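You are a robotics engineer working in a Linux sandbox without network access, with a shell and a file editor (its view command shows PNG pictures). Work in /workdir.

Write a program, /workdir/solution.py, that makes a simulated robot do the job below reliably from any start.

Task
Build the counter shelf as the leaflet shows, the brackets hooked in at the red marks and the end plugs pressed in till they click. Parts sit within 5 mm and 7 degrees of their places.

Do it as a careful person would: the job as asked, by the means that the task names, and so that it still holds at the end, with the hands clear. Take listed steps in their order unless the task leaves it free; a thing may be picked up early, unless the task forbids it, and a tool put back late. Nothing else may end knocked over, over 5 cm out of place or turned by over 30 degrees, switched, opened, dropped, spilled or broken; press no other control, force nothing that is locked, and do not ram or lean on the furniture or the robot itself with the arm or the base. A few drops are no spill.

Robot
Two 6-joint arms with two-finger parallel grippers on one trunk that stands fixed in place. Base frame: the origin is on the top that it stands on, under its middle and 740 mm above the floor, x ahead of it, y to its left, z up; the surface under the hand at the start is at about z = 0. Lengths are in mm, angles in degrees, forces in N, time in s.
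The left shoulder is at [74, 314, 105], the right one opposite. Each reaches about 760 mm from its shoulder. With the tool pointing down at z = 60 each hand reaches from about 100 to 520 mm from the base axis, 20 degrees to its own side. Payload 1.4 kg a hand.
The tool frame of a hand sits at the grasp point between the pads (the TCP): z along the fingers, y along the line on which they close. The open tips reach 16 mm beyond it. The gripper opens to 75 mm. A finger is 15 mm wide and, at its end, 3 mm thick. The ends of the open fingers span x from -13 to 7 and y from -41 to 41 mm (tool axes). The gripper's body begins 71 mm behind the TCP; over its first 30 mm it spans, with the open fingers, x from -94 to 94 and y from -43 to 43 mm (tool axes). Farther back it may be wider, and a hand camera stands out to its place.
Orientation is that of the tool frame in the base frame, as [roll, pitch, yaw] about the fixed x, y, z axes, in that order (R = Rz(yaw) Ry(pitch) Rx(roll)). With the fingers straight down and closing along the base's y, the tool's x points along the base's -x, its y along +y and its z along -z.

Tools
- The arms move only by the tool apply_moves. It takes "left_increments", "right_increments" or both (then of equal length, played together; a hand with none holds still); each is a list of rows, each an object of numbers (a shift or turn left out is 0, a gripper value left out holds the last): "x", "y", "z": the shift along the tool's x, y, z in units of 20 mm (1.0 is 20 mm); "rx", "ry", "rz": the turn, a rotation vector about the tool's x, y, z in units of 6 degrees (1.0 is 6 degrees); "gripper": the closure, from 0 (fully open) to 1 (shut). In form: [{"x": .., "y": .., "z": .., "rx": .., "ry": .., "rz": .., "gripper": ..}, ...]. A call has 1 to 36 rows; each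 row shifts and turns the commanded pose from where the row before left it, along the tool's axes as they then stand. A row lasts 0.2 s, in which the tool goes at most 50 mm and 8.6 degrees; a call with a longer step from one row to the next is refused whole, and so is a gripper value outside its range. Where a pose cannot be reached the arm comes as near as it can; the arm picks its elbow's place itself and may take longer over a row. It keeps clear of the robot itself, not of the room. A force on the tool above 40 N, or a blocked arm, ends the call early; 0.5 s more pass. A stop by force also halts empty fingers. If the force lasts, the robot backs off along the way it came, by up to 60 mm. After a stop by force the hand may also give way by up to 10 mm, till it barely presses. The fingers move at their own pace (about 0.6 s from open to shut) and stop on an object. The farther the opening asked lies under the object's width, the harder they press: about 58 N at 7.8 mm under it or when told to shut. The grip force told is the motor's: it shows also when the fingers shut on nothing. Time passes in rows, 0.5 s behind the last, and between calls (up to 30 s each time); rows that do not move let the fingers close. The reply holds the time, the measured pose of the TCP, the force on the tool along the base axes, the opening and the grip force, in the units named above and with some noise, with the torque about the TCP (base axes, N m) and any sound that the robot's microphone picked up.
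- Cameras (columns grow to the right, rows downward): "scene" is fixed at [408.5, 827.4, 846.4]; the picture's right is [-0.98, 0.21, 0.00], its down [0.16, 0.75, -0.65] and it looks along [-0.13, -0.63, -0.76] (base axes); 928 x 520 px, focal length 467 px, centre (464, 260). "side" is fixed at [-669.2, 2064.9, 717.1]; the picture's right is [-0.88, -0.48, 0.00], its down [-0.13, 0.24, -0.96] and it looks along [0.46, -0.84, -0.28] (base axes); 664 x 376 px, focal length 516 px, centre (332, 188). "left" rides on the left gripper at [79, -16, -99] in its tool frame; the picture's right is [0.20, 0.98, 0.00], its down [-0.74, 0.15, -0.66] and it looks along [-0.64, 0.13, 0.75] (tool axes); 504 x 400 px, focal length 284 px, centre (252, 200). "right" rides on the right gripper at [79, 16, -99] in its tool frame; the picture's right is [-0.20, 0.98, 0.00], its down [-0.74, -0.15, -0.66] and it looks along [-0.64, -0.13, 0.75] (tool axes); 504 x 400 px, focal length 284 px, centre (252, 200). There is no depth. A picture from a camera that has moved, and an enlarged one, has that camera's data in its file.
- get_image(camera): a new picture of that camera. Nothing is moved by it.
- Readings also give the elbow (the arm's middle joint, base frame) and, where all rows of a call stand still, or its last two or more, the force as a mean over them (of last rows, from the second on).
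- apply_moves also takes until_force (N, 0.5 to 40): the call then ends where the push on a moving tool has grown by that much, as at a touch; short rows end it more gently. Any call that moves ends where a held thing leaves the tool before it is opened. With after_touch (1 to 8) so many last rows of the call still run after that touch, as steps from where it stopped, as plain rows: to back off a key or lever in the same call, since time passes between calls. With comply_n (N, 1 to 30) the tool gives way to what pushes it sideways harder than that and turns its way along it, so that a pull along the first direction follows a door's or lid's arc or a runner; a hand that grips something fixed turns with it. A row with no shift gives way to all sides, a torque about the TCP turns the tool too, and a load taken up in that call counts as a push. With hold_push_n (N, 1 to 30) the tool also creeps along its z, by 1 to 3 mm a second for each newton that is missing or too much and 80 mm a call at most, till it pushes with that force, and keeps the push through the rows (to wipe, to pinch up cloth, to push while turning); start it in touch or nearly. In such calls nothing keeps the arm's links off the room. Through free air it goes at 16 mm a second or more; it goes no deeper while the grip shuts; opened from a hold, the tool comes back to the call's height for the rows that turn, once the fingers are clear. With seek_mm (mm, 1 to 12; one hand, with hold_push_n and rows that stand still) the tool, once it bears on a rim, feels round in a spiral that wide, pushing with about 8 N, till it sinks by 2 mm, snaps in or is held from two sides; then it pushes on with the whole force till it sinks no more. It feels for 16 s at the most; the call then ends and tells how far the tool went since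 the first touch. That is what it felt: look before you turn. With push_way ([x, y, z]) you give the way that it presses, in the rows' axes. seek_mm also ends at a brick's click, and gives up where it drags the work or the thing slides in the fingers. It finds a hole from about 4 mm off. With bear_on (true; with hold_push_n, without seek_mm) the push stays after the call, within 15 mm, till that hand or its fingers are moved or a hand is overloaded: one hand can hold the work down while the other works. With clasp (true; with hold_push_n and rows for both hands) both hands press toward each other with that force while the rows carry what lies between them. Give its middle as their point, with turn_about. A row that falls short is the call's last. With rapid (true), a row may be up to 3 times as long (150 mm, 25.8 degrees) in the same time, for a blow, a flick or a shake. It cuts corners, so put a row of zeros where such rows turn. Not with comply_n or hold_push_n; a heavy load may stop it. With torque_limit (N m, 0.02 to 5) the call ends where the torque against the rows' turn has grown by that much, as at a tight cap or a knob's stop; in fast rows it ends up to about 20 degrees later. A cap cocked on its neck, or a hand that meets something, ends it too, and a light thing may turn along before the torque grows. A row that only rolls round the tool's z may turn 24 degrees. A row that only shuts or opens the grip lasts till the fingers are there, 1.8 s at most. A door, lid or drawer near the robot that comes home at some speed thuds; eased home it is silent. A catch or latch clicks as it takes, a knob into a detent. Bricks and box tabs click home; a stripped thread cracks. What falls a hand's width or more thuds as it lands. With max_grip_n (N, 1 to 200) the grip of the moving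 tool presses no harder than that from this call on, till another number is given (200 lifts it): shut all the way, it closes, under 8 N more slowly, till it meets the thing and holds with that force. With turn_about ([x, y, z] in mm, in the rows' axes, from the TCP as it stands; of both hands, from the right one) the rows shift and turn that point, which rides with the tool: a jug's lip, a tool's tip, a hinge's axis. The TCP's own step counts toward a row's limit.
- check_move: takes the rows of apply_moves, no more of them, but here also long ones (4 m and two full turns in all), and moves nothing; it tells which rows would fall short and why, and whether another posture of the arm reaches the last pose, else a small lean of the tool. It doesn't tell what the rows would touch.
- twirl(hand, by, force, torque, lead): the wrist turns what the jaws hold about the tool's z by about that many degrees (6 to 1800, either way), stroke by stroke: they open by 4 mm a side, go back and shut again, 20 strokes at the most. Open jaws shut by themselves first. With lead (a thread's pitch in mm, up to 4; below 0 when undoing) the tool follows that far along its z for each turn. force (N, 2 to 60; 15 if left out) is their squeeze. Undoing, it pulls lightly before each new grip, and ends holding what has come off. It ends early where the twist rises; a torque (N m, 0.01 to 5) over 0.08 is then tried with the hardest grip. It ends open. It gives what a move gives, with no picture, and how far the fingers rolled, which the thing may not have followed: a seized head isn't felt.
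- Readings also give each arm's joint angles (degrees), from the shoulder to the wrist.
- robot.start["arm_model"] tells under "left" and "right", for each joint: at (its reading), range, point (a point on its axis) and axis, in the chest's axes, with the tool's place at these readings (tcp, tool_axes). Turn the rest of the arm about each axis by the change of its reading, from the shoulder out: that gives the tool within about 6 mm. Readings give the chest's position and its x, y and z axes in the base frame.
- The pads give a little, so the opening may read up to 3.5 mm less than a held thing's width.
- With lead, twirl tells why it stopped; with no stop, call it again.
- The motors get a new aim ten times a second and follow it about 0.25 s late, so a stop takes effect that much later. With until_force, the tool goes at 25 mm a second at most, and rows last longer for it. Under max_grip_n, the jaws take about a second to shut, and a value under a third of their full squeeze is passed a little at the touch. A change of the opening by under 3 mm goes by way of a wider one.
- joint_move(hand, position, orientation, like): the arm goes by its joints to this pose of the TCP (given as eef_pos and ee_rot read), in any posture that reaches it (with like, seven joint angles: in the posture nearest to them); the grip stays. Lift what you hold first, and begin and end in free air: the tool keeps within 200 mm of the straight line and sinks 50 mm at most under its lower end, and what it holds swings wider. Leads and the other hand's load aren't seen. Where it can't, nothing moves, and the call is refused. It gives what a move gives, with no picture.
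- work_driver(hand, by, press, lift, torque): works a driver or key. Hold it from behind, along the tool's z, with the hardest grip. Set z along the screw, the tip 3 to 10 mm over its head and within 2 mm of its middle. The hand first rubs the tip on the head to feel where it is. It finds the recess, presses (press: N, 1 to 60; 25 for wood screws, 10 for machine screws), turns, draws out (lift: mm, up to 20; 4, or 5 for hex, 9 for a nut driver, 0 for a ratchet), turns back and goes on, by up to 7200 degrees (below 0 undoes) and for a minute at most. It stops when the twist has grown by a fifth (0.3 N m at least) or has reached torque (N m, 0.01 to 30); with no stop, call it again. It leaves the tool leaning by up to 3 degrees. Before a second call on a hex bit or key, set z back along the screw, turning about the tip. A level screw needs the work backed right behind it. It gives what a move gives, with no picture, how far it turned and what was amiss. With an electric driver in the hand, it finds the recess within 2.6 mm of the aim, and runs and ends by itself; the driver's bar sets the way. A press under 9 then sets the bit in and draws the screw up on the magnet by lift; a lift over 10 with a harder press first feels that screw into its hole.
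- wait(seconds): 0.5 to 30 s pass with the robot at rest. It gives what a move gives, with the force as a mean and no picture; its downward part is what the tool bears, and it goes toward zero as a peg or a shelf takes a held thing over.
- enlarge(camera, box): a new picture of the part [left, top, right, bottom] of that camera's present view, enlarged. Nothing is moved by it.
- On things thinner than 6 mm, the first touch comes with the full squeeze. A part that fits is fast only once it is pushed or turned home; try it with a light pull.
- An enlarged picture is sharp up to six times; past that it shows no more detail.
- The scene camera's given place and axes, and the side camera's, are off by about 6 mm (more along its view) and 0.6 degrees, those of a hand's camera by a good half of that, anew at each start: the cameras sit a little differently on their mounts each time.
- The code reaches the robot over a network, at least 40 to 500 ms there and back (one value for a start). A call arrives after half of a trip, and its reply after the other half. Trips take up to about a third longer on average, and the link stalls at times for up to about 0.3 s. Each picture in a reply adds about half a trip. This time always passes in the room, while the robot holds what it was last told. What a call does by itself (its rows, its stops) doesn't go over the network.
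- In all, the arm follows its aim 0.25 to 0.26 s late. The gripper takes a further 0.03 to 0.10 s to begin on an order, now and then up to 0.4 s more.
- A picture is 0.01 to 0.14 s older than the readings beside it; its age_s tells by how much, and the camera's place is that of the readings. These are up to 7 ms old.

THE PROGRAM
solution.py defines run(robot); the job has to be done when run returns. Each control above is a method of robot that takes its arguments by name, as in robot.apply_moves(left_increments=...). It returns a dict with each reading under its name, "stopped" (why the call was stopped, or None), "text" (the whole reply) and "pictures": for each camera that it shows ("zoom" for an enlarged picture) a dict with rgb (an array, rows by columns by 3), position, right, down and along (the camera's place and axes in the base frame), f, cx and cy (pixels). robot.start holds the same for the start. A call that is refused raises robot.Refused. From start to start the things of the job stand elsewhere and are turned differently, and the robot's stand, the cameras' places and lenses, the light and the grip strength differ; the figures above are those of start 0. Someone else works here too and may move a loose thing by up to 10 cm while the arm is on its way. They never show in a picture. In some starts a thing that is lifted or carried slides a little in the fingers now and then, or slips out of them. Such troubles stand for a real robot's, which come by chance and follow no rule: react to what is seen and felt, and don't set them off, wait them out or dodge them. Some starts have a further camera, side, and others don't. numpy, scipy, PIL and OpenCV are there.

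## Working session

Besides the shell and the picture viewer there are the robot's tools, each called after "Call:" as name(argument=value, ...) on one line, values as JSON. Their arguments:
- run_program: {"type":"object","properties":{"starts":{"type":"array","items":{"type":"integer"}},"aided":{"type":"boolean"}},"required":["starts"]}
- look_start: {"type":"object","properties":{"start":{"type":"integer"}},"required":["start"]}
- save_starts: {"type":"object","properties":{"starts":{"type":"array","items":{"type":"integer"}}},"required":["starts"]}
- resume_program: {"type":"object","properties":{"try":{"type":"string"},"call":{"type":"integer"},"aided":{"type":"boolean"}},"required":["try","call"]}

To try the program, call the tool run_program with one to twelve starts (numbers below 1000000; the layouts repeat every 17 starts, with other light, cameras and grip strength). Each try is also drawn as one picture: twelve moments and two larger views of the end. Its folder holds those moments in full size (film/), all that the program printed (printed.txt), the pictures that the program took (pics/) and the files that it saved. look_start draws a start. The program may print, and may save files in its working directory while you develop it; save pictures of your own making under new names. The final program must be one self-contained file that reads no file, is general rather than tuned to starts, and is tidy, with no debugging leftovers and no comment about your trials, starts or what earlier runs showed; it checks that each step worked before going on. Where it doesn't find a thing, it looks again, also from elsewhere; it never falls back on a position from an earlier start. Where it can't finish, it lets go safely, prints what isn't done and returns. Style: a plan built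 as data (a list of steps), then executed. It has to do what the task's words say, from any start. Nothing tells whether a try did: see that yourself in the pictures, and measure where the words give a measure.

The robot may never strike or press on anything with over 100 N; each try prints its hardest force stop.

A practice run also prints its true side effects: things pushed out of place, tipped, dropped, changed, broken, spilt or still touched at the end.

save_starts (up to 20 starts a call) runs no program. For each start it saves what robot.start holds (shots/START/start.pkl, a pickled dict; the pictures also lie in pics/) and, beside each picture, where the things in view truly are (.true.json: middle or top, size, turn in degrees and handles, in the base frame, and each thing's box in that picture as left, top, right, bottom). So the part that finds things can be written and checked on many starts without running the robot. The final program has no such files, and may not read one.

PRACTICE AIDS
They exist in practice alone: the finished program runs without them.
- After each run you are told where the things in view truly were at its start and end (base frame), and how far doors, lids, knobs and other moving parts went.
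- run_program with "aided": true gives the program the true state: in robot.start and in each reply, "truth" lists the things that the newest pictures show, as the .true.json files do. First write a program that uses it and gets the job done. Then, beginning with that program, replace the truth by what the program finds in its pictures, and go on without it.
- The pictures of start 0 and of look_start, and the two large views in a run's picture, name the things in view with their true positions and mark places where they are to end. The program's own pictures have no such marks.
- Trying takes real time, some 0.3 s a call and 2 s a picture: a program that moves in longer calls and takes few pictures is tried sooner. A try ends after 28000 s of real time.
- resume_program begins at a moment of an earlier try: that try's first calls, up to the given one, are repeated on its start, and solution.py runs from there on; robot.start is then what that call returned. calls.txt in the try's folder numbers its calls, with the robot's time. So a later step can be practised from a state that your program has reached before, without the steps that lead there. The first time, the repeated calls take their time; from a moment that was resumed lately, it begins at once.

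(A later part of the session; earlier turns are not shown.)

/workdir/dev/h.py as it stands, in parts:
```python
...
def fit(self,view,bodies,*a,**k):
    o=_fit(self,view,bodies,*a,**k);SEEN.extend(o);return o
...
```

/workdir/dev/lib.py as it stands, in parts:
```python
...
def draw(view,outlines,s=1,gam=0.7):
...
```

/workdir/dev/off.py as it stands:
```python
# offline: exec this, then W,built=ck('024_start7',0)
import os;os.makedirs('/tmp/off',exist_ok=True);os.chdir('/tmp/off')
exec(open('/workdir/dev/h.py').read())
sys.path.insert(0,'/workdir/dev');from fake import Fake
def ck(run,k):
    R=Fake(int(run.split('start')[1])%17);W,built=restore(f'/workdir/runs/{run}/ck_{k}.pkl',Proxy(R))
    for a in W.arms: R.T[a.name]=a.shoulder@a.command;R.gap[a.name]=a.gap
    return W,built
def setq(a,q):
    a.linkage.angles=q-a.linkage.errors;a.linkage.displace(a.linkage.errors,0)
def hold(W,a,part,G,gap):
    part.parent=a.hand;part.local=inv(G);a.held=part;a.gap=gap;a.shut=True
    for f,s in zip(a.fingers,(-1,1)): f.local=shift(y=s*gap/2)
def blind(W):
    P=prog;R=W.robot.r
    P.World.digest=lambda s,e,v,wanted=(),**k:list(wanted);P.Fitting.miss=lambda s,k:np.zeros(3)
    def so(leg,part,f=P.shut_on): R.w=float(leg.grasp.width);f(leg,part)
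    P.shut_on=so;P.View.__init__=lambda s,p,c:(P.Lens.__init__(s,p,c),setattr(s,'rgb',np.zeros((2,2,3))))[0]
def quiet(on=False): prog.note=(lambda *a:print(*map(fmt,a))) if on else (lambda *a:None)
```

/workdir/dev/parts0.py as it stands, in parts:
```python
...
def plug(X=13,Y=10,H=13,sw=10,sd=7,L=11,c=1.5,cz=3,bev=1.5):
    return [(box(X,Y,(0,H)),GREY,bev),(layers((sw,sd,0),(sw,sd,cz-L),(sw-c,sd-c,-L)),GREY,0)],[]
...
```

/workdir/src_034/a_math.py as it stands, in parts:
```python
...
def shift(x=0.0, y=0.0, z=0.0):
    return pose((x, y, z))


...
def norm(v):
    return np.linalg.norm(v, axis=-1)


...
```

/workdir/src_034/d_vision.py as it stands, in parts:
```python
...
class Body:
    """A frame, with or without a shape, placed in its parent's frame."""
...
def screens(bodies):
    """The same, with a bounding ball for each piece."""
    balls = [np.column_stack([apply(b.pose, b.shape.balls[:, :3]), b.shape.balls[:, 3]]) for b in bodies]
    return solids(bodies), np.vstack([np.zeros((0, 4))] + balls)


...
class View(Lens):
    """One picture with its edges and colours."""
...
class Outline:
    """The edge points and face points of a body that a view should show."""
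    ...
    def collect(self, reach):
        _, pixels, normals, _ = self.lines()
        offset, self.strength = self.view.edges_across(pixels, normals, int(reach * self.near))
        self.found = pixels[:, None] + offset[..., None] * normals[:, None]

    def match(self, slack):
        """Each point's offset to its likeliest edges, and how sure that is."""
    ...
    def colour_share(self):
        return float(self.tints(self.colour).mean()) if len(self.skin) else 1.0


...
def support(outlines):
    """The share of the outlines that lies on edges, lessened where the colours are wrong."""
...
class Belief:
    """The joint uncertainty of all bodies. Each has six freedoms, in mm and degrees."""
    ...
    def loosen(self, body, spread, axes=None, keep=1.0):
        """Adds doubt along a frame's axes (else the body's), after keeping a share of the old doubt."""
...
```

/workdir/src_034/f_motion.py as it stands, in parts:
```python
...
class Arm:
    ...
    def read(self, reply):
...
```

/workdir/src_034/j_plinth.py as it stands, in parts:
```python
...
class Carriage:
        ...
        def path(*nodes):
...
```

```bash
cd /workdir/runs/034_start152/o; ls | tail -3; python3 /workdir/dev/mont.py 3 0 0.85 338.jpg 339.jpg 347.jpg 339r.jpg 346.jpg 347r.jpg; cd ..; grep "MISS plug" log.txt | cut -c1-120 | head -20; cat /workdir/src/g_world.py | sed -n 49,250p
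```

```text
495.jpg
495.pkl
495r.jpg
 1182 c845   pic339 right 0.5s lef0.7 boa0.6 pli0.9 rai0.6 bra0.4 MISS plug
 1235 c866   pic347 right 0.5s lef0.7 boa0.6 pli0.9 rai0.7 bra0.4 MISS plug
 1345 c918   pic364 right 0.7s lef0.7 upr0.7 boa0.7 pli0.9 rai0.9 bra0.4 MISS plug
 1448 c967   pic377 right 0.6s lef0.7 upr0.8 boa0.7 pli0.8 MISS plug
 1546 c1014   pic390 right 0.5s lef0.7 boa0.5 pli0.9 bra0.4 MISS plug
 1605 c1044   pic400 left 0.3s lef0.7 pli0.9 MISS plug
 1644 c1061   pic403 right 0.5s lef0.6 upr0.8 boa0.6 pli0.8 bra0.5 MISS plug
 1736 c1106   pic416 right 0.6s lef0.6 upr0.7 boa0.9 pli0.9 bra0.5 MISS plug
 1833 c1154   pic429 right 0.6s lef0.7 upr0.7 boa0.7 pli0.8 rai0.8 bra0.4 MISS plug
 1926 c1200   pic442 right 0.4s lef0.8 boa0.5 pli0.9 MISS plug
 2108 c1297   pic466 right 0.4s lef0.8 boa0.6 pli0.9 MISS plug
 2208 c1346   pic480 right 0.5s lef0.7 boa0.6 pli0.9 bra0.4 MISS plug
    def add(self, kind, T, spread, parent=None):
        body = Body(kind, SHAPES[kind], T, parent)
        self.things.append(body)
        self.belief.loosen(body, spread, upright_axes(body))
        return body

    def find(self, kind):
        return [b for b in self.things if b.name == kind]

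    def remove(self, body):
        self.belief.forget(body)
        self.things.remove(body)

    def holder(self, body):
        return next((arm for arm in self.arms if arm.held is body), None)

    def is_built(self, body):
        """Whether it bears another part, or is borne by one."""
        return body.parent in self.things or any(b.parent is body for b in self.things)

    def blockers(self, arm, without=()):
        """All that an arm must keep clear of."""
        things = [b for b in self.things if b is not arm.held]
        links = solids([b for b in arm.other.links if b not in without]) - (0, 0, 0, 10)
        return np.vstack([links, solids([b for b in [self.table, self.room, self.guard, *things, *arm.other.bodies[:4]] if b not in without])])

    def call(self, name, **arguments):
        """Calls the robot and takes in its reply."""
        try:
            reply = getattr(self.robot, name)(**arguments)
        except self.robot.Refused as refusal:
            raise Barred(f"{name} was refused: {refusal}") from refusal
        self.text = reply["text"]
        for sound in re.findall("snap|click|pop", self.text.partition("heard:")[2]):
            self.clicked = sound != "pop"
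        for arm in self.arms if "left_eef_pos" in reply else ():
            before = arm.motors
            arm.read(reply)
            if arm.name + "_increments" in arguments or arm.sweep(arm.motors, before) > 3:
                arm.stirred(before)
            if reply["stopped"]:
                arm.command = arm.reading
            arm.adrift |= bool(reply["stopped"]) or arm.name + " hand out of reach" in self.text
        for arm in self.arms:
            if arm.held and arm.empty():
                part, arm.held = arm.held, None
                part.anchor = part.pose
                self.belief.attach(part, None)
                raise Lost(part)
        return reply

    def send(self, name, aims, **options):
        """A call with rows that command motor angles."""
        commands = {arm: arm.command for arm in aims}
        rows = {arm.name + "_increments": arm.rows(a) for arm, a in aims.items()}
        try:
            return self.call(name, **rows, **options)
        except Barred:
            name = None
            raise
        finally:
            for arm in aims if name != "apply_moves" else ():
                arm.command = commands[arm]

    def play(self, aims, **options):
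        """Commands the motors of one arm or both, row by row."""
        if not all(np.isfinite(a).all() for a in aims.values()):
            raise Barred("out of reach")
        first = 2 + int(max(abs(a[0] - arm.commanded).max() for arm, a in aims.items()) / (7 if options.get("rapid") else 2.5))
        aims = {arm: np.vstack([np.linspace(arm.commanded, a[0], first)[1:-1], a]) for arm, a in aims.items()}
        count = max(len(a) for a in aims.values())
        shares = np.linspace(0, 1, min(count, 30) + 1)[1:]
        self.send("check_move", {arm: a[np.round(shares * (len(a) - 1)).astype(int)] for arm, a in aims.items()})
        if "fall short" in self.text:
            raise Barred(self.text)
        for rows in np.array_split(np.arange(count), (count + 35) // 36):
            stopped = self.send("apply_moves", {arm: a[np.minimum(rows, len(a) - 1)] for arm, a in aims.items()}, **options)["stopped"]
            if stopped:
                raise Failed(stopped)

    def scenery(self, eye):
        """What can hide things from a camera; eye is an arm or the world itself."""
        robot = [b for arm in self.arms for b in arm.bodies if arm is not eye or b is not arm.wrist]
        return [*self.things, *robot, self.plates]

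    def view(self, eye, spot=None, width=None):
        """A new picture, or one enlarged to show a width (mm) around a spot."""
        name = eye.camera.name
        if spot is None:
            return View(self.call("get_image", camera=name)["pictures"][name], eye.camera)
        (pixel,), (depth,) = eye.lens.project([spot])
        size = eye.lens.size * np.clip(width * eye.lens.f / depth / eye.lens.size[1], 0.2, 0.8)
        corner = np.clip(pixel - size / 2, 0, eye.lens.size - size)
        zoom = self.call("enlarge", camera=name, box=[int(v) for v in (*corner, *(corner + size))])
        return View(zoom["pictures"]["zoom"], eye.camera)

    def digest(self, eye, view, wanted=(), wide=False):
        """Fits what is known to a view, with a wider search for wanted things. Gives the things that it bears out."""
        belief, scene = self.belief, self.scenery(eye)
        shown = [b for b in self.things if b.name != "leaflet" and view.shows(view.project(apply(b.pose, b.shape.point[::5]))[0], -30).any()]
        for body in shown:
            belief.loosen(body, (0.06, 0.03))
        doubts = {b: belief.doubt(b, None if b.parent is None else b.parent) for b in shown}
        known = [b for b in shown if doubts[b] < 2.5 + min(doubts.values())]
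        outlines = belief.fit(view, known, scene, wide=wide)
        outlines += [o for body in shown if body not in known for o in belief.fit(view, [body], scene, 0.5, 3, wide=wide and not outlines)]
        seen = {o.body: support([o]) for o in outlines}
        for root in dict.fromkeys(b.chain()[-1] if self.is_built(b) else b for b in wanted):
            group = [b for b in shown if root in b.chain()]
            for size in (3, 8, 20) if root.name in FIXTURES or (root.shape.radius > 100 and self.holder(root)) else (3, 8):
                before = np.mean([seen.get(b, 0) for b in group]) if root in group else 1
                if before < (0.35 if root.name in FIXTURES else 0.75):
                    start = belief.snapshot()
                    self.unsettle(root, size)
                    found = {o.body: support([o]) for o in belief.fit(view, group, scene, 0.55, 12 if root.name in FIXTURES else 3)}
                    if sum(found.values()) / len(group) > before + (0.25 if root.name in FIXTURES else 0.08):
                        note("re-found", root.name, size, before, *found.values())
                        seen.update(found)
                    else:
                        belief.restore(start)
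        return list(seen)

    def unsettle(self, body, size):
        """Allows for a thing having moved by about this many mm."""
        arm = self.holder(body)
        if arm:
            self.belief.loosen(body, size * np.array([1, 0.5, 1, 1.2, 1.2, 1.2] if arm.rough else [1, 0.05, 1, 0.1, 1.2, 0.1]), arm.hand.pose)
        elif body.parent is None:
            tilt = 0.01 if body.name in FIXTURES else 0.2
            self.belief.loosen(body, size * np.array([1, 1, tilt, tilt, tilt, 40 / (20 + body.shape.radius)]), upright_axes(body))
        else:
            self.belief.loosen(body, (0.6 * size, 30 * size / (20 + body.shape.radius)))

    def look(self, eye, wanted=(), spots=(), width=90):
        """Looks with a camera, and closer at some spots. Gives the things that it saw."""
        seen = self.digest(eye, self.view(eye), wanted) if eye is not self or not len(spots) else []
        blockers = screens([b for b in self.scenery(eye) if b not in wanted])
        for spot in spots:
            if eye.lens.shows(eye.lens.project([spot])[0])[0] and not hidden(eye.camera.pose[:3, 3], spot[None], blockers, 25)[0]:
                unsure = [b for b in wanted if self.holder(b) or not (b in seen or self.is_built(b))]
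                unsure = [b for b in unsure if eye is not self or (self.holder(b) and b.shape.radius > 100)]
                seen += self.digest(eye, self.view(eye, spot, width), unsure)
        return seen

    def find_fingers(self, arm):
        """Finds how the hand's camera sits, from where it sees the fingertips."""
        tips = [Body("tip", TIPS[s], shift(y=s * arm.gap / 2), arm.hand) for s in (-1, 1)]
        view = self.view(arm, apply(arm.hand.pose, (-5, 0, 0)), 100)
        return len(self.belief.fit(view, tips, tips, 0.5)) == 2

    def viewpoints(self, arm, targets, span, rise, ghosts=(), count=40):
        """Free postures in which the arm's camera looks at one of the targets; rise favours those from above."""
        found, others = np.zeros((0, 6)), solids([*arm.other.bodies, *ghosts])
        for spare in (15, 10, 5, 0, -6):
            way = unit(RANDOM.standard_normal((6000, 3)) + (0, 0, rise * (0.5 + spare / 30)))
            eyes = targets[RANDOM.integers(len(targets), size=6000)] + way * RANDOM.uniform(span[0], span[1] + 150 - 10 * spare, (6000, 1))
            q = arm.posture(frame(eyes, -way, RANDOM.standard_normal((6000, 3))) @ turn(x=-17) @ inv(arm.camera.local))
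            q = q[(arm.leeway(q) > 3) & (eyes[:, 2] > 60)][:400]
            q = q[arm.room(q, self.blockers(arm), enough=45) > 24 + spare] if len(q) else q
            q = q[arm.room(q, others, enough=65) > 42 + spare] if len(q) else q
            found = np.vstack([found, q])[:count]
            if len(found) > count / 2:
                break
        return found

    def previews(self, arm, q):
        """For each posture, the lens and what would screen its view."""
        lens, others = copy.copy(arm.lens), screens([b for b in self.scenery(arm) if b not in arm.bodies])
        for T in arm.base.pose @ tool_pose(q):
            lens.camera, hand = Body("camera", None, T @ arm.camera.local), arm.hand_at(T, arm.gap)
            yield lens, [np.vstack(pair) for pair in zip(others, screens(hand[:1] + hand[2:]))]

    def lookouts(self, arm, points, worth):
        """Postures from which the arm's camera sees most of some points, with what that is worth, the best first."""
        q = self.viewpoints(arm, points[RANDOM.choice(len(points), 500, p=worth / worth.sum())], (230, 450), 1.8, count=70)
        q = q[arm.height(q, None) > 105] if len(q) else q
        values = np.array([lens.sight(points, hiding) @ worth for lens, hiding in self.previews(arm, q)]) / (1 + arm.sweep(q, arm.q) / 6000)
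        return [(values[k], arm, q[k]) for k in np.argsort(-values)[:3]]

    def vantages(self, arm, spots, bodies, ghosts=()):
        """Postures from which the arm's camera tells where the bodies are at some spots, the best first."""
        q, costs = self.viewpoints(arm, np.vstack([spots, np.mean(spots, 0)]), (130, 330), 0.5, ghosts), []
        for lens, hiding in self.previews(arm, q):
            cost = 0.0
            for body in bodies:
                at_spot = screws(shift(*min(spots, key=lambda s: norm(s - body.middle))))
                info = at_spot.T @ Outline(lens, body, hiding, 120).evidence()[0] @ at_spot
                spread = np.diag(np.linalg.inv(info + np.eye(6) / 4))
                cost += spread[:3].sum() + 0.5 * spread[3:].sum()
            costs.append(cost)
        return q[np.argsort(np.array(costs) * (1 + arm.sweep(q, arm.q) / 3000))][:3]

    def send_to(self, arm, postures):
        """Moves an arm to the first of some postures that it can get to. Gives whether there was one."""
        for q in postures:
            with contextlib.suppress(Failed):
                arm.go(q)
                return True
        return False
```

View /workdir/v/m.png

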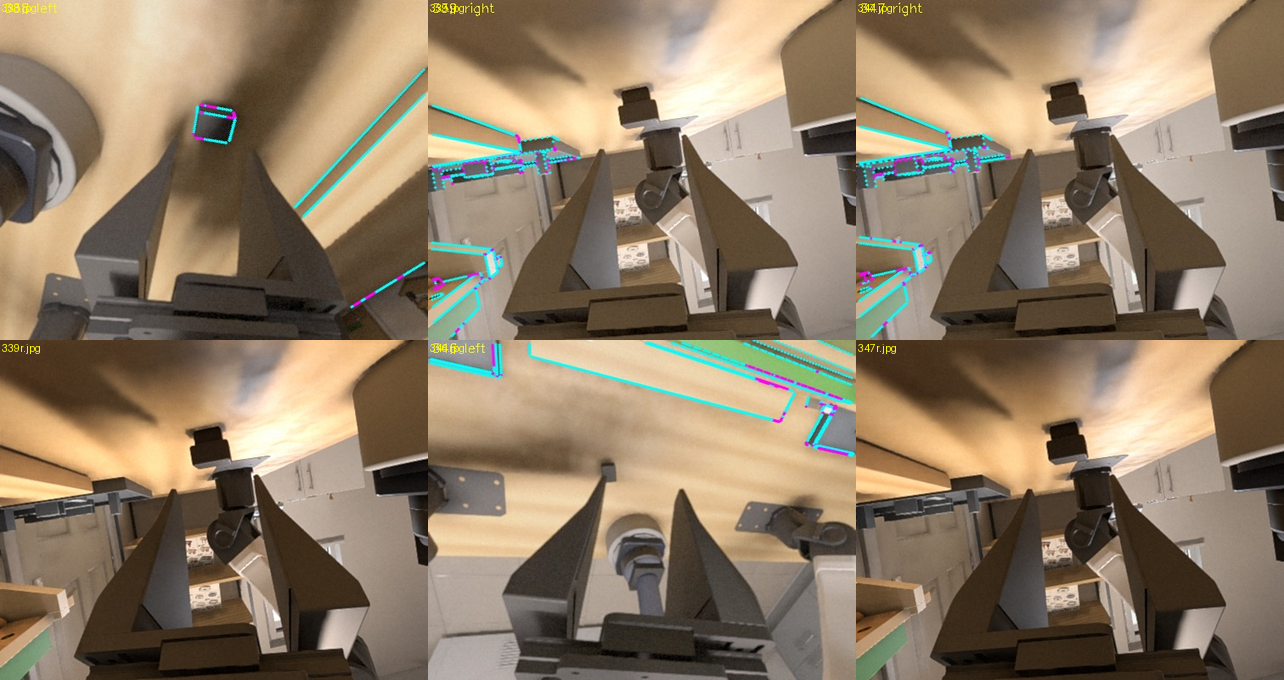

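```bash
cd /workdir; cat src/d_vision.py | sed -n 1,460p
```

```text
# ---------------------------------------------------------------------------
# Seeing: the edges of the shapes are fitted to the edges in the pictures
# ---------------------------------------------------------------------------

BINS, FAR = 12, 3000
RANDOM = np.random.default_rng(1)


class Body:
    """A frame, with or without a shape, placed in its parent's frame."""

    def __init__(self, name, shape=None, local=None, parent=None):
        self.name, self.shape, self.parent = name, shape, parent
        self.local = np.eye(4) if local is None else local.copy()
        self.centre = shape.centre if shape else np.zeros(3)
        self.origin, self.anchor = self.middle, None    # where it was first seen, and its pose on last leaving a hand
        self.strayed = False                            # whether it has had to be found anew

    @property
    def pose(self):
        return self.local if self.parent is None else self.parent.pose @ self.local

    @pose.setter
    def pose(self, T):
        self.local = T.copy() if self.parent is None else inv(self.parent.pose) @ T

    @property
    def middle(self):
        return apply(self.pose, self.centre)

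    @property
    def setting(self):
        return self.local

    def displace(self, setting, twist):
        self.local = setting @ nudged(np.eye(4), twist, self.centre)

    def screws(self):
        return screws(self.pose @ shift(*self.centre))

    def chain(self):
        return [self] + (self.parent.chain() if self.parent else [])


def camera_pose(picture):
    return frame(picture["position"], picture["along"], picture["down"])


def solids(bodies):
    """The planes of all pieces of these bodies, in the base frame."""
    return np.vstack([np.zeros((0, PLANES, 4))] + [body.shape.planes @ inv(body.pose) for body in bodies])


def screens(bodies):
    """The same, with a bounding ball for each piece."""
    balls = [np.column_stack([apply(b.pose, b.shape.balls[:, :3]), b.shape.balls[:, 3]]) for b in bodies]
    return solids(bodies), np.vstack([np.zeros((0, 4))] + balls)


def first_hit(eye, points, blockers):
    """For each point, how far from the eye the first screen lies on the way to it."""
    planes, balls = blockers
    rays, length = unit(points - eye), norm(points - eye)
    along = (balls[:, :3] - eye) @ rays.T
    near = (norm(balls[:, :3] - eye)[:, None] ** 2 - along ** 2 < balls[:, 3:] ** 2) & (along - balls[:, 3:] < length)
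    piece, ray = np.nonzero(near)
    start = (planes[:, :, :3] @ eye + planes[:, :, 3] + 0.05)[piece]
    slope = np.einsum("ijk,ik->ij", planes[piece, :, :3], rays[ray]) + 1e-9
    enters = np.where(slope < 0, -start / slope, -np.inf).max(1, initial=-np.inf)
    leaves = np.where(slope > 0, -start / slope, np.inf).min(1, initial=np.inf)
    hits = (enters < leaves) & (enters > 0)
    np.minimum.at(length, ray[hits], enters[hits])
    return length


def hidden(eye, points, blockers, slack=0.6):
    return first_hit(eye, points, blockers) < norm(points - eye) - slack


class Lens:
    """How a camera, which is a body, maps the room to a picture."""

    def __init__(self, picture, camera):
        self.camera, self.f = camera, float(picture["f"])
        self.centre = np.array([picture["cx"], picture["cy"]], float) - 0.5
        self.size = np.array(np.shape(picture["rgb"])[1::-1])

    def project(self, points):
        """The pixels and depths of points of the base frame."""
        p = apply(inv(self.camera.pose), points)
        depth = np.maximum(p[..., 2], 1.0)
        return self.centre + self.f * p[..., :2] / depth[..., None], depth

    def shows(self, pixels, border=3):
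        return ((pixels > border) & (pixels < self.size - 1 - border)).all(-1)

    def sight(self, points, blockers):
        """How well the points show, from 0 to 1: best from near and from above."""
        eye, (pixels, depth) = self.camera.pose[:3, 3], self.project(points)
        shown = self.shows(pixels, 12) & ~hidden(eye, points, blockers)
        return shown * np.minimum(1, self.f / depth / 0.8) * unit(eye - points)[:, 2]

    def flow(self, points):
        """How the pixels of points move with a screw (points x 2 x 6)."""
        C = self.camera.pose
        p = apply(inv(C), points)
        depth = np.maximum(p[:, 2], 1)[:, None, None]
        J = C[:3, :3].T @ sway(points)
        return self.f / depth * (J[:, :2] - p[:, :2, None] / depth * J[:, 2:])


class View(Lens):
    """One picture with its edges and colours."""

    def __init__(self, picture, camera):
        super().__init__(picture, camera)
        self.rgb = np.asarray(picture["rgb"], np.uint8)
        rgb = np.float32(self.rgb)
        mix = np.array([[0.33, 0.34, 0.33], [0.5, -0.5, 0], [0.25, 0.25, -0.5]], np.float32)
        smooth = cv2.GaussianBlur(rgb @ mix.T, (0, 0), 0.9)
        self.gx, self.gy = (np.int16(cv2.Sobel(smooth, cv2.CV_32F, k, 1 - k, scale=16)) for k in (1, 0))
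        self.noise = max(32.0, float(np.percentile(norm(np.hypot(self.gx[::3, ::3], self.gy[::3, ::3])), 40)))
        self.colour = self._colours(cv2.GaussianBlur(rgb, (0, 0), 1.2))
        self.claimed = np.zeros(rgb.shape[:2], np.uint8)

    def bare(self, pixels):
        """Which pixels may show an edge of something new."""
        return self.lookup(self.claimed, 0, pixels)[0] == 0

    def claim(self, outline):
        """Sets aside the edges that an outline accounts for."""
        pixels, depths = self.project(apply(outline.body.pose, outline.point))
        for (u, v), depth in zip(np.round(pixels), depths):
            cv2.circle(self.claimed, (int(u), int(v)), int(1.8 + 0.7 * self.f / depth), 1, -1)
        self.__dict__.pop("distance", None)

    @staticmethod
    def _colours(rgb):
        """For each of the four colours, how well each pixel agrees with it (0 to 255)."""
        r, g, b = np.log(rgb + 8).transpose(2, 0, 1)
        red = np.clip((r - g - 0.4) / 0.2, 0, 1) * np.clip((0.45 - (g - b)) / 0.2, 0, 1)
        green = np.clip((g - r - 0.06) / 0.15, 0, 1) * np.clip((g - b - 0.15) / 0.2, 0, 1)
        rest = (1 - red) * (1 - green)
        glare, dark = (rgb[..., 0] - 205) / 30, np.clip((np.percentile(g[::4, ::4], 90) - 0.6 - g) / 0.4, 0, 1)
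        wood = rest * np.clip(np.maximum((r - b - 0.15) / 0.2, glare), 0, 1)
        grey = rest * np.clip((0.55 + 0.1 * dark - abs(r - b)) / 0.2, 0, 1)
        return np.uint8(255 * np.array([grey, wood, red, green]))

    def distance(self):
        """For each edge direction, each pixel's distance from an edge of that direction, in thirds of a pixel."""
        gx, gy = (cv2.GaussianBlur(np.float32(g), (0, 0), 0.8) for g in (self.gx, self.gy))
        xx, yy, xy = (gx * gx).sum(2), (gy * gy).sum(2), (gx * gy).sum(2)
        angle = 0.5 * np.arctan2(2 * xy, xx - yy)
        size = np.minimum(np.sqrt(xx + yy) * (100 / self.noise), 30000)
        edges = cv2.Canny((size * np.cos(angle)).astype(np.int16), (size * np.sin(angle)).astype(np.int16),
                          220, 400, L2gradient=True) > 0
        _, labels, stats, _ = cv2.connectedComponentsWithStats(edges.astype(np.uint8))
        edges &= (stats[labels, cv2.CC_STAT_AREA] > 6) & (self.claimed == 0)
        rows, columns = np.nonzero(edges)
        turned = angle[rows, columns] * BINS / np.pi
        maps = np.empty((BINS, *edges.shape), np.uint8)
        for k in range(BINS):
            blank = np.ones(edges.shape, np.uint8)
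            own = abs((turned - k + BINS / 2) % BINS - BINS / 2) < 1
            blank[rows[own], columns[own]] = 0
            maps[k] = np.minimum(3 * cv2.distanceTransform(blank, cv2.DIST_L2, 3) + 0.5, 255)
        return maps

    def lookup(self, maps, layer, pixels):
        """The maps' values at the pixels, and which of these lie in the picture."""
        width, height = self.size
        u, v = (pixels[..., 0] + 0.5).astype(np.int32), (pixels[..., 1] + 0.5).astype(np.int32)
        within = (u >= 0) & (u < width) & (v >= 0) & (v < height)
        return maps.ravel().take((layer * height + v) * width + u, mode="clip"), within

    def agreement(self, edges, layer, weight, faces, colour, tint, reach):
        """For many placings: how near edge points lie to edges of their direction, and face points to their colour."""
        distance, within = self.lookup(self.distance, layer, edges)
        score = np.where(within, 1 / (1 + (distance / np.float32(1.8 * reach + 3)) ** 2), np.float32(0.4)) @ weight
        if len(colour):
            value, within = self.lookup(self.colour, colour, faces)
            score += 0.5 * np.where(within, value / np.float32(255), np.float32(0.6)) @ tint / tint.sum()
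        return score

    def edges_across(self, pixels, normals, reach):
        """The offsets and strengths of the edges that cross short lines along the normals."""
        steps = np.arange(-reach, reach + 1, dtype=np.float32)
        along = normals[:, ::-1] * (1, -1)
        gx = gy = 0
        for side in (-1.5, 0, 1.5):
            at = ((pixels + side * along)[:, None] + steps[:, None] * normals[:, None]).astype(np.float32)
            gx = gx + cv2.remap(self.gx, at, None, cv2.INTER_LINEAR) / 3
            gy = gy + cv2.remap(self.gy, at, None, cv2.INTER_LINEAR) / 3
        across = norm(gx * normals[:, None, :1] + gy * normals[:, None, 1:]) / self.noise
        askew = norm(gx * along[:, None, :1] + gy * along[:, None, 1:]) / self.noise
        before, at, after = across[:, :-2], across[:, 1:-1], across[:, 2:]
        peak = (at > before) & (at >= after) & (at > 2) & (askew[:, 1:-1] < 0.8 + 0.35 * at)
        halo = cv2.dilate(across.astype(np.float32), np.ones((1, 9), np.uint8))[:, 1:-1]
        strength = np.where(peak, np.clip((at - 1.5) / 4, 0, 1) * (at / (halo + 1e-6)) ** 1.5, 0)
        offset = steps[1:-1] + 0.5 * (before - after) / np.minimum(before - 2 * at + after, -1e-6)
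        best = np.argsort(-strength, 1)[:, :4]
        return np.take_along_axis(offset, best, 1).clip(-reach, reach), np.take_along_axis(strength, best, 1)


class Outline:
    """The edge points and face points of a body that a view should show."""

    def __init__(self, view, body, blockers, most=260, border=3, fresh=False):
        self.view, self.body = view, body
        shape, T, eye = body.shape, body.pose, view.camera.pose[:3, 3]
        own_eye = apply(inv(T), eye)
        sight = unit(own_eye - shape.point)
        front1, front2 = (sight * shape.n1).sum(1), (sight * shape.n2).sum(1)
        middle = unit(shape.n1 + shape.n2)
        rim = unit(np.cross(shape.way, sight))
        rim *= np.sign((rim * middle).sum(1))[:, None]
        crease = (front1 > 0) & (front2 > 0)
        point = shape.point + shape.bevel[:, None] * (np.where(crease[:, None], middle, rim) - shape.n1 - shape.n2)
        pixels, depth = view.project(apply(T, point))
        seen = view.shows(pixels, border) & (depth > 15) & (view.bare(pixels) if fresh else True) & (np.maximum(front1, front2) > 0.05)
        seen &= (abs((sight * shape.way).sum(1)) < 0.97) & (shape.length * view.f / depth > 5)
        seen &= ~crease | (np.minimum(front1, front2) > 0.05)
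        index = np.nonzero(seen & (~crease | shape.creased))[0]
        index = index[~hidden(eye, apply(T, shape.point[index]), blockers)]
        stride = max(1.0, len(index) / most)
        index = index[np.arange(0, len(index) - 0.5, stride).astype(int)]
        self.index, self.point, self.way, self.crease = index, point[index], shape.way[index], crease[index]
        self.blur = np.hypot(0.15, shape.bevel[index] * np.where(self.crease, 0.5, 0.1))
        scale = view.f / depth[index]
        self.weight = np.minimum(1, SPACING * stride / np.maximum(np.clip(shape.length[index], 6, 25), 8 / scale))
        self.weight *= np.where(self.crease & (shape.bevel[index] > 0), 0.5, 1)
        skin = apply(T, shape.skin)
        index = np.nonzero(((unit(own_eye - shape.skin) * shape.skin_normal).sum(1) > 0.25)
                           & view.shows(view.project(skin)[0], border))[0][:400]
        index = index[~hidden(eye, skin[index], blockers)][:most // 3]
        self.skin, self.colour = shape.skin[index], shape.skin_colour[index]
        self.found = self.strength = None
        self.trust = 1 / (1 + self.weight @ (depth[self.index] / FAR) ** 2)    # far off, many edges share their errors
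        self.near = float(np.clip(np.median(scale) / 2.5, 1, 2.5)) if len(scale) else 1.0

    def lines(self):
        """The edge points in the base frame, their pixels, normals there, and spreads in pixels."""
        T = self.body.pose
        points = apply(T, self.point)
        pixels, depth = self.view.project(points)
        along = unit(self.view.project(apply(T, self.point + 0.1 * self.way))[0] - pixels)
        return points, pixels, along[:, ::-1] * (1, -1), np.hypot(0.45, self.blur * self.view.f / depth)

    def collect(self, reach):
        _, pixels, normals, _ = self.lines()
        offset, self.strength = self.view.edges_across(pixels, normals, int(reach * self.near))
        self.found = pixels[:, None] + offset[..., None] * normals[:, None]

    def match(self, slack):
        """Each point's offset to its likeliest edges, and how sure that is."""
        points, pixels, normals, spread = self.lines()
        offsets = ((self.found - pixels[:, None]) * normals[:, None]).sum(2)
        spread = np.hypot(spread, slack * self.near)
        odds = self.strength * np.exp(-0.5 * (offsets / (1.5 * spread[:, None])) ** 2)
        total = odds.sum(1)
        return points, normals, (odds * offsets).sum(1) / (total + 1e-9), total / (total + 0.12), spread

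    def evidence(self, slack=None):
        """The information on the body's screw against the camera, and the pull of the edges (None: as expected)."""
        if slack is None:
            (points, _, normals, spread), offset, sure = self.lines(), 0 * self.weight, np.where(self.crease, 0.4, 0.8)
        else:
            points, normals, offset, sure, spread = self.match(slack)
        A = np.einsum("ij,ijk->ik", normals, self.view.flow(points))
        weighted = A.T * (self.trust * sure * self.weight / spread ** 2)
        return weighted @ A, weighted @ offset

    def tints(self, colour):
        """How well the face points agree with a colour."""
        return self.view.lookup(self.view.colour, colour, self.view.project(apply(self.body.pose, self.skin))[0])[0] / 255

    def colour_share(self):
        return float(self.tints(self.colour).mean()) if len(self.skin) else 1.0


def tally(body, views):
    """In some views, each with its screens: how much more of a body's edges and red marks is there than by chance, and how much shows."""
    total = np.zeros(2)
    for outline in (Outline(view, body, hiding, 2000) for view, hiding in views):
        if len(outline.point):
            outline.collect(5)
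            red = (outline.tints(RED) - 0.3) @ (outline.colour == RED)
            total += outline.weight @ (outline.match(0.7)[3] - 0.4) + red, outline.weight.sum()
    return total


def turned_over(body, turns, views):
    """Which of some turns about its own axes best fits a body to some views, and by what lead."""
    totals = [tally(Body(body.name, body.shape, body.pose @ T), views)[0] for T in turns]
    note("turns", np.array(totals))
    return turns[np.argmax(totals)], max(totals) - max(totals[0], 0)


def support(outlines):
    """The share of the outlines that lies on edges, lessened where the colours are wrong."""
    outlines = [o for o in outlines if len(o.point)]
    if not outlines:
        return 0.0
    weights = [o.weight * np.where(o.crease, 0.6, 1) for o in outlines]
    return float(sum((w @ o.match(0)[3]) / 0.89 * min(1, 0.3 + o.colour_share()) for w, o in zip(weights, outlines))
                 / sum(w.sum() for w in weights))


class Belief:
    """The joint uncertainty of all bodies. Each has six freedoms, in mm and degrees."""

    def __init__(self):
        self.bodies, self.cov = [], np.zeros((0, 0))

    def own(self, body):
        k = 6 * self.bodies.index(body)
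        return slice(k, k + 6)

    def loosen(self, body, spread, axes=None, keep=1.0):
        """Adds doubt along a frame's axes (else the body's), after keeping a share of the old doubt."""
        if body not in self.bodies:
            self.bodies.append(body)
            self.cov = np.pad(self.cov, (0, 6))
        own = self.own(body)
        root = np.eye(6) if axes is None else np.linalg.solve(body.screws(), screws(axes))
        root = root * np.repeat(spread, 6 // len(spread))
        self.cov[own] *= keep
        self.cov[:, own] *= keep
        self.cov[own, own] += root @ root.T

    def forget(self, body):
        if body in self.bodies:
            self.cov = np.delete(np.delete(self.cov, self.own(body), 0), self.own(body), 1)
            self.bodies.remove(body)

    def screws(self, body, base):
        """How a body moves against a base body, or the room, with all the freedoms."""
        S = np.zeros((6, len(self.cov)))
        own, other = set(body.chain()), set(base.chain() if base else [])
        for link in (own ^ other).intersection(self.bodies):
            S[:, self.own(link)] = link.screws() * (1 if link in own else -1)
        return S

    def attach(self, body, parent):
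        A = np.eye(len(self.cov))
        A[self.own(body)] = np.linalg.solve(body.screws(), self.screws(body, parent))
        self.cov = A @ self.cov @ A.T
        T, body.parent = body.pose, parent
        body.pose = T

    def doubt(self, body, base=None, points=None):
        """The largest spread (mm) of a body's corners, or of some points, against a base body."""
        J = sway(apply(body.pose, body.shape.corners[::3] if points is None else points)) @ self.screws(body, base)
        return float(np.sqrt(((J @ self.cov) * J).sum((1, 2)).max()))

    def spreads(self, body, base, points):
        """The largest spread of a body's points against a base body, along each of the body's axes."""
        J = body.pose[:3, :3].T @ sway(apply(body.pose, points)) @ self.screws(body, base)
        return np.sqrt(((J @ self.cov) * J).sum(2).max(0))

    def snapshot(self):
        return [b.setting for b in self.bodies], self.cov.copy()

    def restore(self, snapshot, state=None):
        settings, self.cov = snapshot[0], snapshot[1].copy()
        state = np.zeros(len(self.cov)) if state is None else state
        for body, setting, twist in zip(self.bodies, settings, state.reshape(-1, 6)):
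            body.displace(setting, twist)

    def solve(self, start, state, outlines, slacks):
        """Moves the bodies till the outlines lie on their edges. Gives the state and how unlikely it was."""
        prior = start[1]
        for slack in slacks:
            info, pull = np.zeros_like(prior), np.zeros(len(prior))
            for outline in outlines:
                S = self.screws(outline.body, outline.view.camera)
                H, g = outline.evidence(slack)
                info, pull = info + S.T @ H @ S, pull + S.T @ g
            gain = np.linalg.inv(np.eye(len(prior)) + info @ prior)
            stress = gain @ (pull + info @ state)
            state, cov = prior @ stress, prior @ gain
            self.restore((start[0], (cov + cov.T) / 2), state)
        return state, float(stress @ state)

    def guesses(self, outlines, count, tries, wide):
        """The best few distinct states from a search, coarse to fine, through what is still in doubt.

        A wide search goes farther, and isn't made where so little shows that it would fit anywhere.
        """
        view = outlines[0].view
        root = np.linalg.cholesky(self.cov + 1e-6 * np.eye(len(self.cov))) * (1 + wide)
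        lines = [o.lines() for o in outlines]
        skins = [apply(o.body.pose, o.skin) for o in outlines]
        pixels = np.vstack([line[1] for line in lines] + [view.project(s)[0] for s in skins])
        S = [self.screws(o.body, view.camera) @ root for o in outlines]
        J = np.vstack([view.flow(p) @ s for p, s in zip([line[0] for line in lines] + skins, S * 2)])
        normals = np.vstack([line[2] for line in lines])
        layer = np.round(np.arctan2(normals[:, 1], normals[:, 0]) * BINS / np.pi).astype(int) % BINS
        weight = np.concatenate([o.weight * np.where(o.crease, 0.6, 1) for o in outlines])
        colour = np.concatenate([o.colour for o in outlines])
        n = len(layer)
        _, size, axes = np.linalg.svd(J.reshape(-1, len(root)) / np.sqrt(len(J)), full_matrices=False)
        size, axes = size[:7][size[:7] > 0.7], axes[:7][size[:7] > 0.7]
        if not len(size) or size[0] < 1.5:
            return [np.zeros(len(root))]
        if wide and weight[view.shows(pixels[:n])].sum() < 3 * np.log(np.maximum(1, size / 3)).sum():
            return []
        moves = (J @ axes.T).reshape(-1, len(size)).T.astype(np.float32)
        weight = (weight / weight.sum()).astype(np.float32)
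        tint = np.where(colour >= RED, 3, 1).astype(np.float32)
        reach = 2.0
        while np.prod(np.maximum(1, 3.5 * size / reach)) > tries:
            reach *= 1.15
        tries = int(min(tries, 300 + 30 * np.prod(np.maximum(1, size))))
        trial = np.vstack([np.zeros(len(size)), 1.25 * RANDOM.standard_normal((tries, len(size)))])
        while True:
            score = -0.004 * (trial ** 2).sum(1)
            for k in range(0, len(trial), 1000):
                at = (trial[k:k + 1000].astype(np.float32) @ moves).reshape(-1, len(pixels), 2) + pixels.astype(np.float32)
                score[k:k + 1000] += view.agreement(at[:, :n], layer, weight, at[:, n:], colour, tint, reach)
            order = np.argsort(-score)[:600]
            last = reach <= 2
            kept = trial[order[:1]]
            for candidate in trial[order]:
                if len(kept) < (count if last else 24) and norm((kept - candidate) * size).min() > (6 if last else 0.8 * reach):
                    kept = np.vstack([kept, candidate])
            if last:
                return [root @ axes.T @ k for k in kept]
            noise = RANDOM.standard_normal((len(kept), tries // 64, len(size))) * np.minimum(0.5 * reach / size, 0.6)
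            trial = np.vstack([kept, (kept[:, None] + noise).reshape(-1, len(size))])
            reach *= 0.68

    def fit(self, view, bodies, scene, least=0.4, evidence=1.5, tries=4000, count=3, wide=False):
        """Fits the bodies to a view. Gives the outlines of those that it bears out; the others play no part."""
        def outlines(some, most, border=3):
            blockers = screens(scene)
            return [o for o in (Outline(view, b, blockers, most, border) for b in some) if len(o.point) > 3]

        start, best = self.snapshot(), (-np.inf,)
        rough = outlines(bodies, max(40, 180 // max(1, len(bodies))), -25)
        for state in self.guesses(rough, count + 3 * wide, tries * (1 + 2 * wide), wide) if rough else []:
            self.restore(start, state)
            for reach, slacks in ((9, (3, 3, 2)), (5, (1.5, 1, 0.5, 0))):
                fine = outlines([o.body for o in rough], 260)
                for outline in fine:
                    outline.collect(reach)
                state, strain = self.solve(start, state, fine, slacks)
            if sum(o.weight.sum() for o in fine) > evidence:
                best = max(best, (support(fine) - 0.003 * strain / (1 + 3 * wide), state, fine), key=lambda b: b[0])
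        if best[0] < 0.6 * least:
            self.restore(start)
            return []
        self.restore(start, best[1])
        good = [o for o in best[2] if support([o]) > least]
        self.solve(start, best[1], good, (0,))
        return good
```

```bash
cd /workdir; export OMP_NUM_THREADS=1; cat > /tmp/t7.py <<'E'
exec(open('/workdir/dev/off.py').read());quiet(True)
run='034_start152';W,built=ck(run,12);arm=W.arms[1]
def load(n):
    d=pickle.load(open(f'/workdir/runs/{run}/o/{n:03}.pkl','rb'));im=cv2.imread(f'/workdir/runs/{run}/o/{n:03}r.jpg')[:,:,::-1]
    cam=Body('c',None,d['C']);return View(dict(rgb=im,f=d['f'],cx=d['c'][0]+.5,cy=d['c'][1]+.5),cam),d
v,d=load(338);T=[p for n,p in d['b'] if n=='plug'][-1];print(T)
ims=[]
for n in (339,347):
    v,d=load(n);plug=Body('plug',SHAPES['plug'],T if n==339 else shift(123.7-T[0,3],66.9-T[1,3],0)@T)
    B=Belief();B.loosen(plug,(3,3,1,.5,.5,5))
    o=Outline(v,plug,screens([plug]));o.collect(5);print(support([o]),o.colour_share(),o.weight.sum());ims.append(draw(v,[o]))
    B.loosen(plug,(8,8,4,1,1,10))
    for x in B.fit(v,[plug],[plug],0.1,1): print('fit',support([x]),x.colour_share(),x.weight.sum(),plug.middle);ims.append(draw(v,[x]))
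cv2.imwrite('/workdir/v/m.png',cv2.resize(np.hstack([i[40:220,140:340] for i in ims])[:,:,::-1],None,fx=1.6,fy=1.6))
E
python3 /tmp/t7.py
```

```text
[[ -0.97   0.25   0.   123.64]
 [ -0.25  -0.97  -0.    66.89]
 [  0.    -0.     1.     9.41]
 [  0.     0.     0.     1.  ]]
0.33046882164303776 0.15475848876135823 8.496997005319773
fit 0.34489627362597997 0.14796747967479676 10.53108791441068 [123.67  68.89  10.86]
0.36211604563128924 0.14901960784313725 9.023512156834922
fit 0.38399234782469505 0.9236274509803921 9.250784884107649 [102.47  63.42  11.8 ]
```

View /workdir/v/m.png

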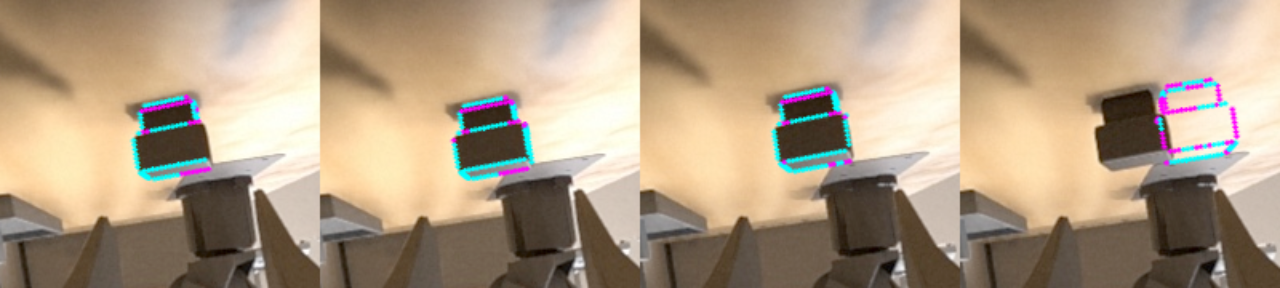

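```bash
cd /workdir; export OMP_NUM_THREADS=1; cat > /tmp/t8.py <<'E'
exec(open('/workdir/dev/off.py').read());quiet()
import collections
# colour statistics of parts as fitted in hand pictures, per run
def load(run,n):
    d=pickle.load(open(f'/workdir/runs/{run}/o/{n:03}.pkl','rb'));im=cv2.imread(f'/workdir/runs/{run}/o/{n:03}r.jpg')[:,:,::-1]
    cam=Body('c',None,d['C']);return View(dict(rgb=im,f=d['f'],cx=d['c'][0]+.5,cy=d['c'][1]+.5),cam),d
v,d=load('034_start152',339);x=np.float32(v.rgb);p=np.percentile(np.log(x[...,1]+8),90)
for nm,(r,c) in dict(plug=(128,245),stem=(113,245),finger=(280,330),wood=(100,180),shadow=(20,120),shadow2=(70,130)).items():
    a=np.log(x[r-2:r+3,c-2:c+3].mean((0,1))+8);print(nm,x[r,c],round(a[0]-a[2],2),round(p-a[1],2))
for s in (137,140,141,142,143,144,145,146,148,150,151,152):
    run=f'034_start{s}';S=collections.defaultdict(list)
    for f in sorted(glob.glob(f'/workdir/runs/{run}/o/*.pkl')):
        n=int(os.path.basename(f)[:-4]);d=pickle.load(open(f,'rb'))
        b=[(k,T) for k,T in d['b'] if k in('plug','bracket') and norm(T[:3,3]-d['C'][:3,3])<190]
        if not b or n%2: continue
        v,d=load(run,n)
        for k,T in b[-1:]:
            B=Body(k,SHAPES[k],T);o=Outline(v,B,screens([B]))
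            if len(o.skin)>3: S[k].append(o.colour_share())
    print(s,{k:(len(x),np.percentile(x,(0,10,50)).round(2).tolist()) for k,x in S.items()})
E
python3 /tmp/t8.py
```

```text
plug [36. 26. 14.] 0.67 1.79
stem [31. 21. 12.] 0.71 2.04
finger [67. 53. 40.] 0.46 1.25
wood [172. 134.  89.] 0.64 0.41
shadow [78. 56. 33.] 0.75 1.21
shadow2 [79. 58. 37.] 0.67 1.18
137 {'bracket': (32, [0.0, 0.98, 1.0]), 'plug': (22, [0.79, 0.9, 1.0])}
140 {'bracket': (44, [0.56, 0.66, 1.0]), 'plug': (35, [0.79, 0.88, 0.99])}
141 {'bracket': (40, [0.99, 1.0, 1.0]), 'plug': (21, [0.92, 0.99, 1.0])}
142 {'bracket': (91, [0.61, 0.95, 1.0]), 'plug': (6, [0.94, 0.94, 0.98])}
143 {'bracket': (20, [0.33, 0.67, 1.0]), 'plug': (17, [0.92, 0.96, 1.0])}
144 {'bracket': (19, [0.84, 0.97, 1.0]), 'plug': (27, [0.93, 0.99, 1.0])}
145 {'bracket': (31, [0.62, 0.98, 1.0]), 'plug': (25, [0.9, 0.94, 1.0])}
146 {'bracket': (31, [0.35, 0.92, 1.0]), 'plug': (17, [0.37, 0.9, 1.0])}
148 {'bracket': (36, [0.12, 0.35, 1.0]), 'plug': (23, [0.52, 0.99, 1.0])}
150 {'bracket': (95, [0.1, 0.99, 1.0]), 'plug': (21, [0.97, 0.98, 1.0])}
151 {'bracket': (9, [0.98, 1.0, 1.0]), 'plug': (2, [0.93, 0.93, 0.95])}
152 {'bracket': (39, [0.07, 0.28, 0.96]), 'plug': (37, [0.67, 0.7, 0.86])}
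```

```bash
cd /workdir; python3 - <<'E'
import sys;sys.path.insert(0,'/workdir/dev');from rp import rep
rep('d_vi','''        glare, dark = (rgb[..., 0] - 205) / 30, np.clip((np.percentile(g[::4, ::4], 90) - 0.6 - g) / 0.4, 0, 1)
''','''        glare, dark = (rgb[..., 0] - 205) / 30, np.percentile(g[::4, ::4], 90) - g
''','''np.clip((0.55 + 0.1 * dark - abs(r - b)) / 0.2, 0, 1)''','''np.clip((np.interp(dark, (0.6, 1, 1.3, 1.7), (0.55, 0.65, 0.65, 0.9)) - abs(r - b)) / 0.2, 0, 1)''',
'''        self.near = float(np.clip(np.median(scale) / 2.5, 1, 2.5)) if len(scale) else 1.0
''','''        self.scale = float(np.median(scale)) if len(scale) else 1.0            # pixels to the mm
        self.near = float(np.clip(self.scale / 2.5, 1, 2.5))
''','''    return float(sum((w @ o.match(0)[3]) / 0.89 * min(1, 0.3 + o.colour_share()) for w, o in zip(weights, outlines))
                 / sum(w.sum() for w in weights))''','''    shares = [min(1, (0.5 if o.scale > 1.6 else 0.3) + o.colour_share()) for o in outlines]
    return float(sum(w @ o.match(0)[3] / 0.89 * share for w, o, share in zip(weights, outlines, shares)) / sum(w.sum() for w in weights))''')
E
python3 /tmp/t7.py | tail -4; for r in runs/03[34]_start*; do grep -H -A1 "left the tool" $r/log.txt | grep -v "^--" | cut -c1-190 | sed 's/runs.//;s/log.txt//;s/STOPPED apply_moves stopped//;s/the held thing.*//' | grep -v "mv "; grep "why Lost.*'call'" $r/log.txt | cut -c1-150; done
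```

```text
0.7266908255921674 0.8924916307986608 8.496997005319773
fit 0.7065124187866932 0.8818747010999521 7.191344324667089 [123.61  67.19  11.22]
0.8064593155980678 0.8641176470588234 9.023512156834922
fit 0.7092554626500189 0.7928431372549019 6.448920082242847 [124.3   58.02  12.98]
033_start120/:  901 c605  in row 16 (right hand): 
  901 c605    why Lost ['rail'] ['fit_part', 'fetch', 'take', 'pick', 'glide', 'play', 'play', 'send', 'call']
033_start125/: 1305 c854  in row 1 (left hand): 
033_start125/- 1305 c854 FAILED <prog.Body object at 0x7f9ccab3fdd0>
 1305 c854    why Lost ['bracket'] ['fit_part', 'fetch', 'take', 'hand_over', 'grip', 'shut_on', 'set_gap', 'call']
033_start130/:  275 c131  in row 34 (right hand): 
034_start141/:  265 c84  in row 25 (right hand): 
034_start142/: 2048 c1513  in row 14 (right hand): 
034_start142/: 2277 c1612  in row 14 (left hand): 
034_start142/- 2277 c1612 SOUND heard: thud
 2048 c1513    why Lost ['plug'] ['fit_part', 'fetch', 'take', 'put_down', 'approach', 'go', 'play', 'play', 'send', 'call']
 2277 c1612    why Lost ['plug'] ['fit_part', 'run', 'approach', 'go', 'play', 'play', 'send', 'call']
034_start144/: 1038 c679  in row 11 (right hand): 
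034_start144/- 1038 c679 SOUND heard: thud
034_start144/: 1574 c1054  in row 13 (left hand): 
 1038 c679    why Lost ['bracket'] ['fit_part', 'run', 'approach', 'go', 'play', 'play', 'send', 'call']
 1574 c1054    why Lost ['plug'] ['fit_part', 'fetch', 'take', 'put_down', 'approach', 'go', 'play', 'play', 'send', 'call']
034_start150/: 1742 c1157  in row 20 (right hand): 
034_start150/- 1742 c1157 SOUND heard: thud
 1742 c1157    why Lost ['plug'] ['fit_part', 'fetch', 'take', 'put_down', 'approach', 'go', 'play', 'play', 'send', 'call']
```

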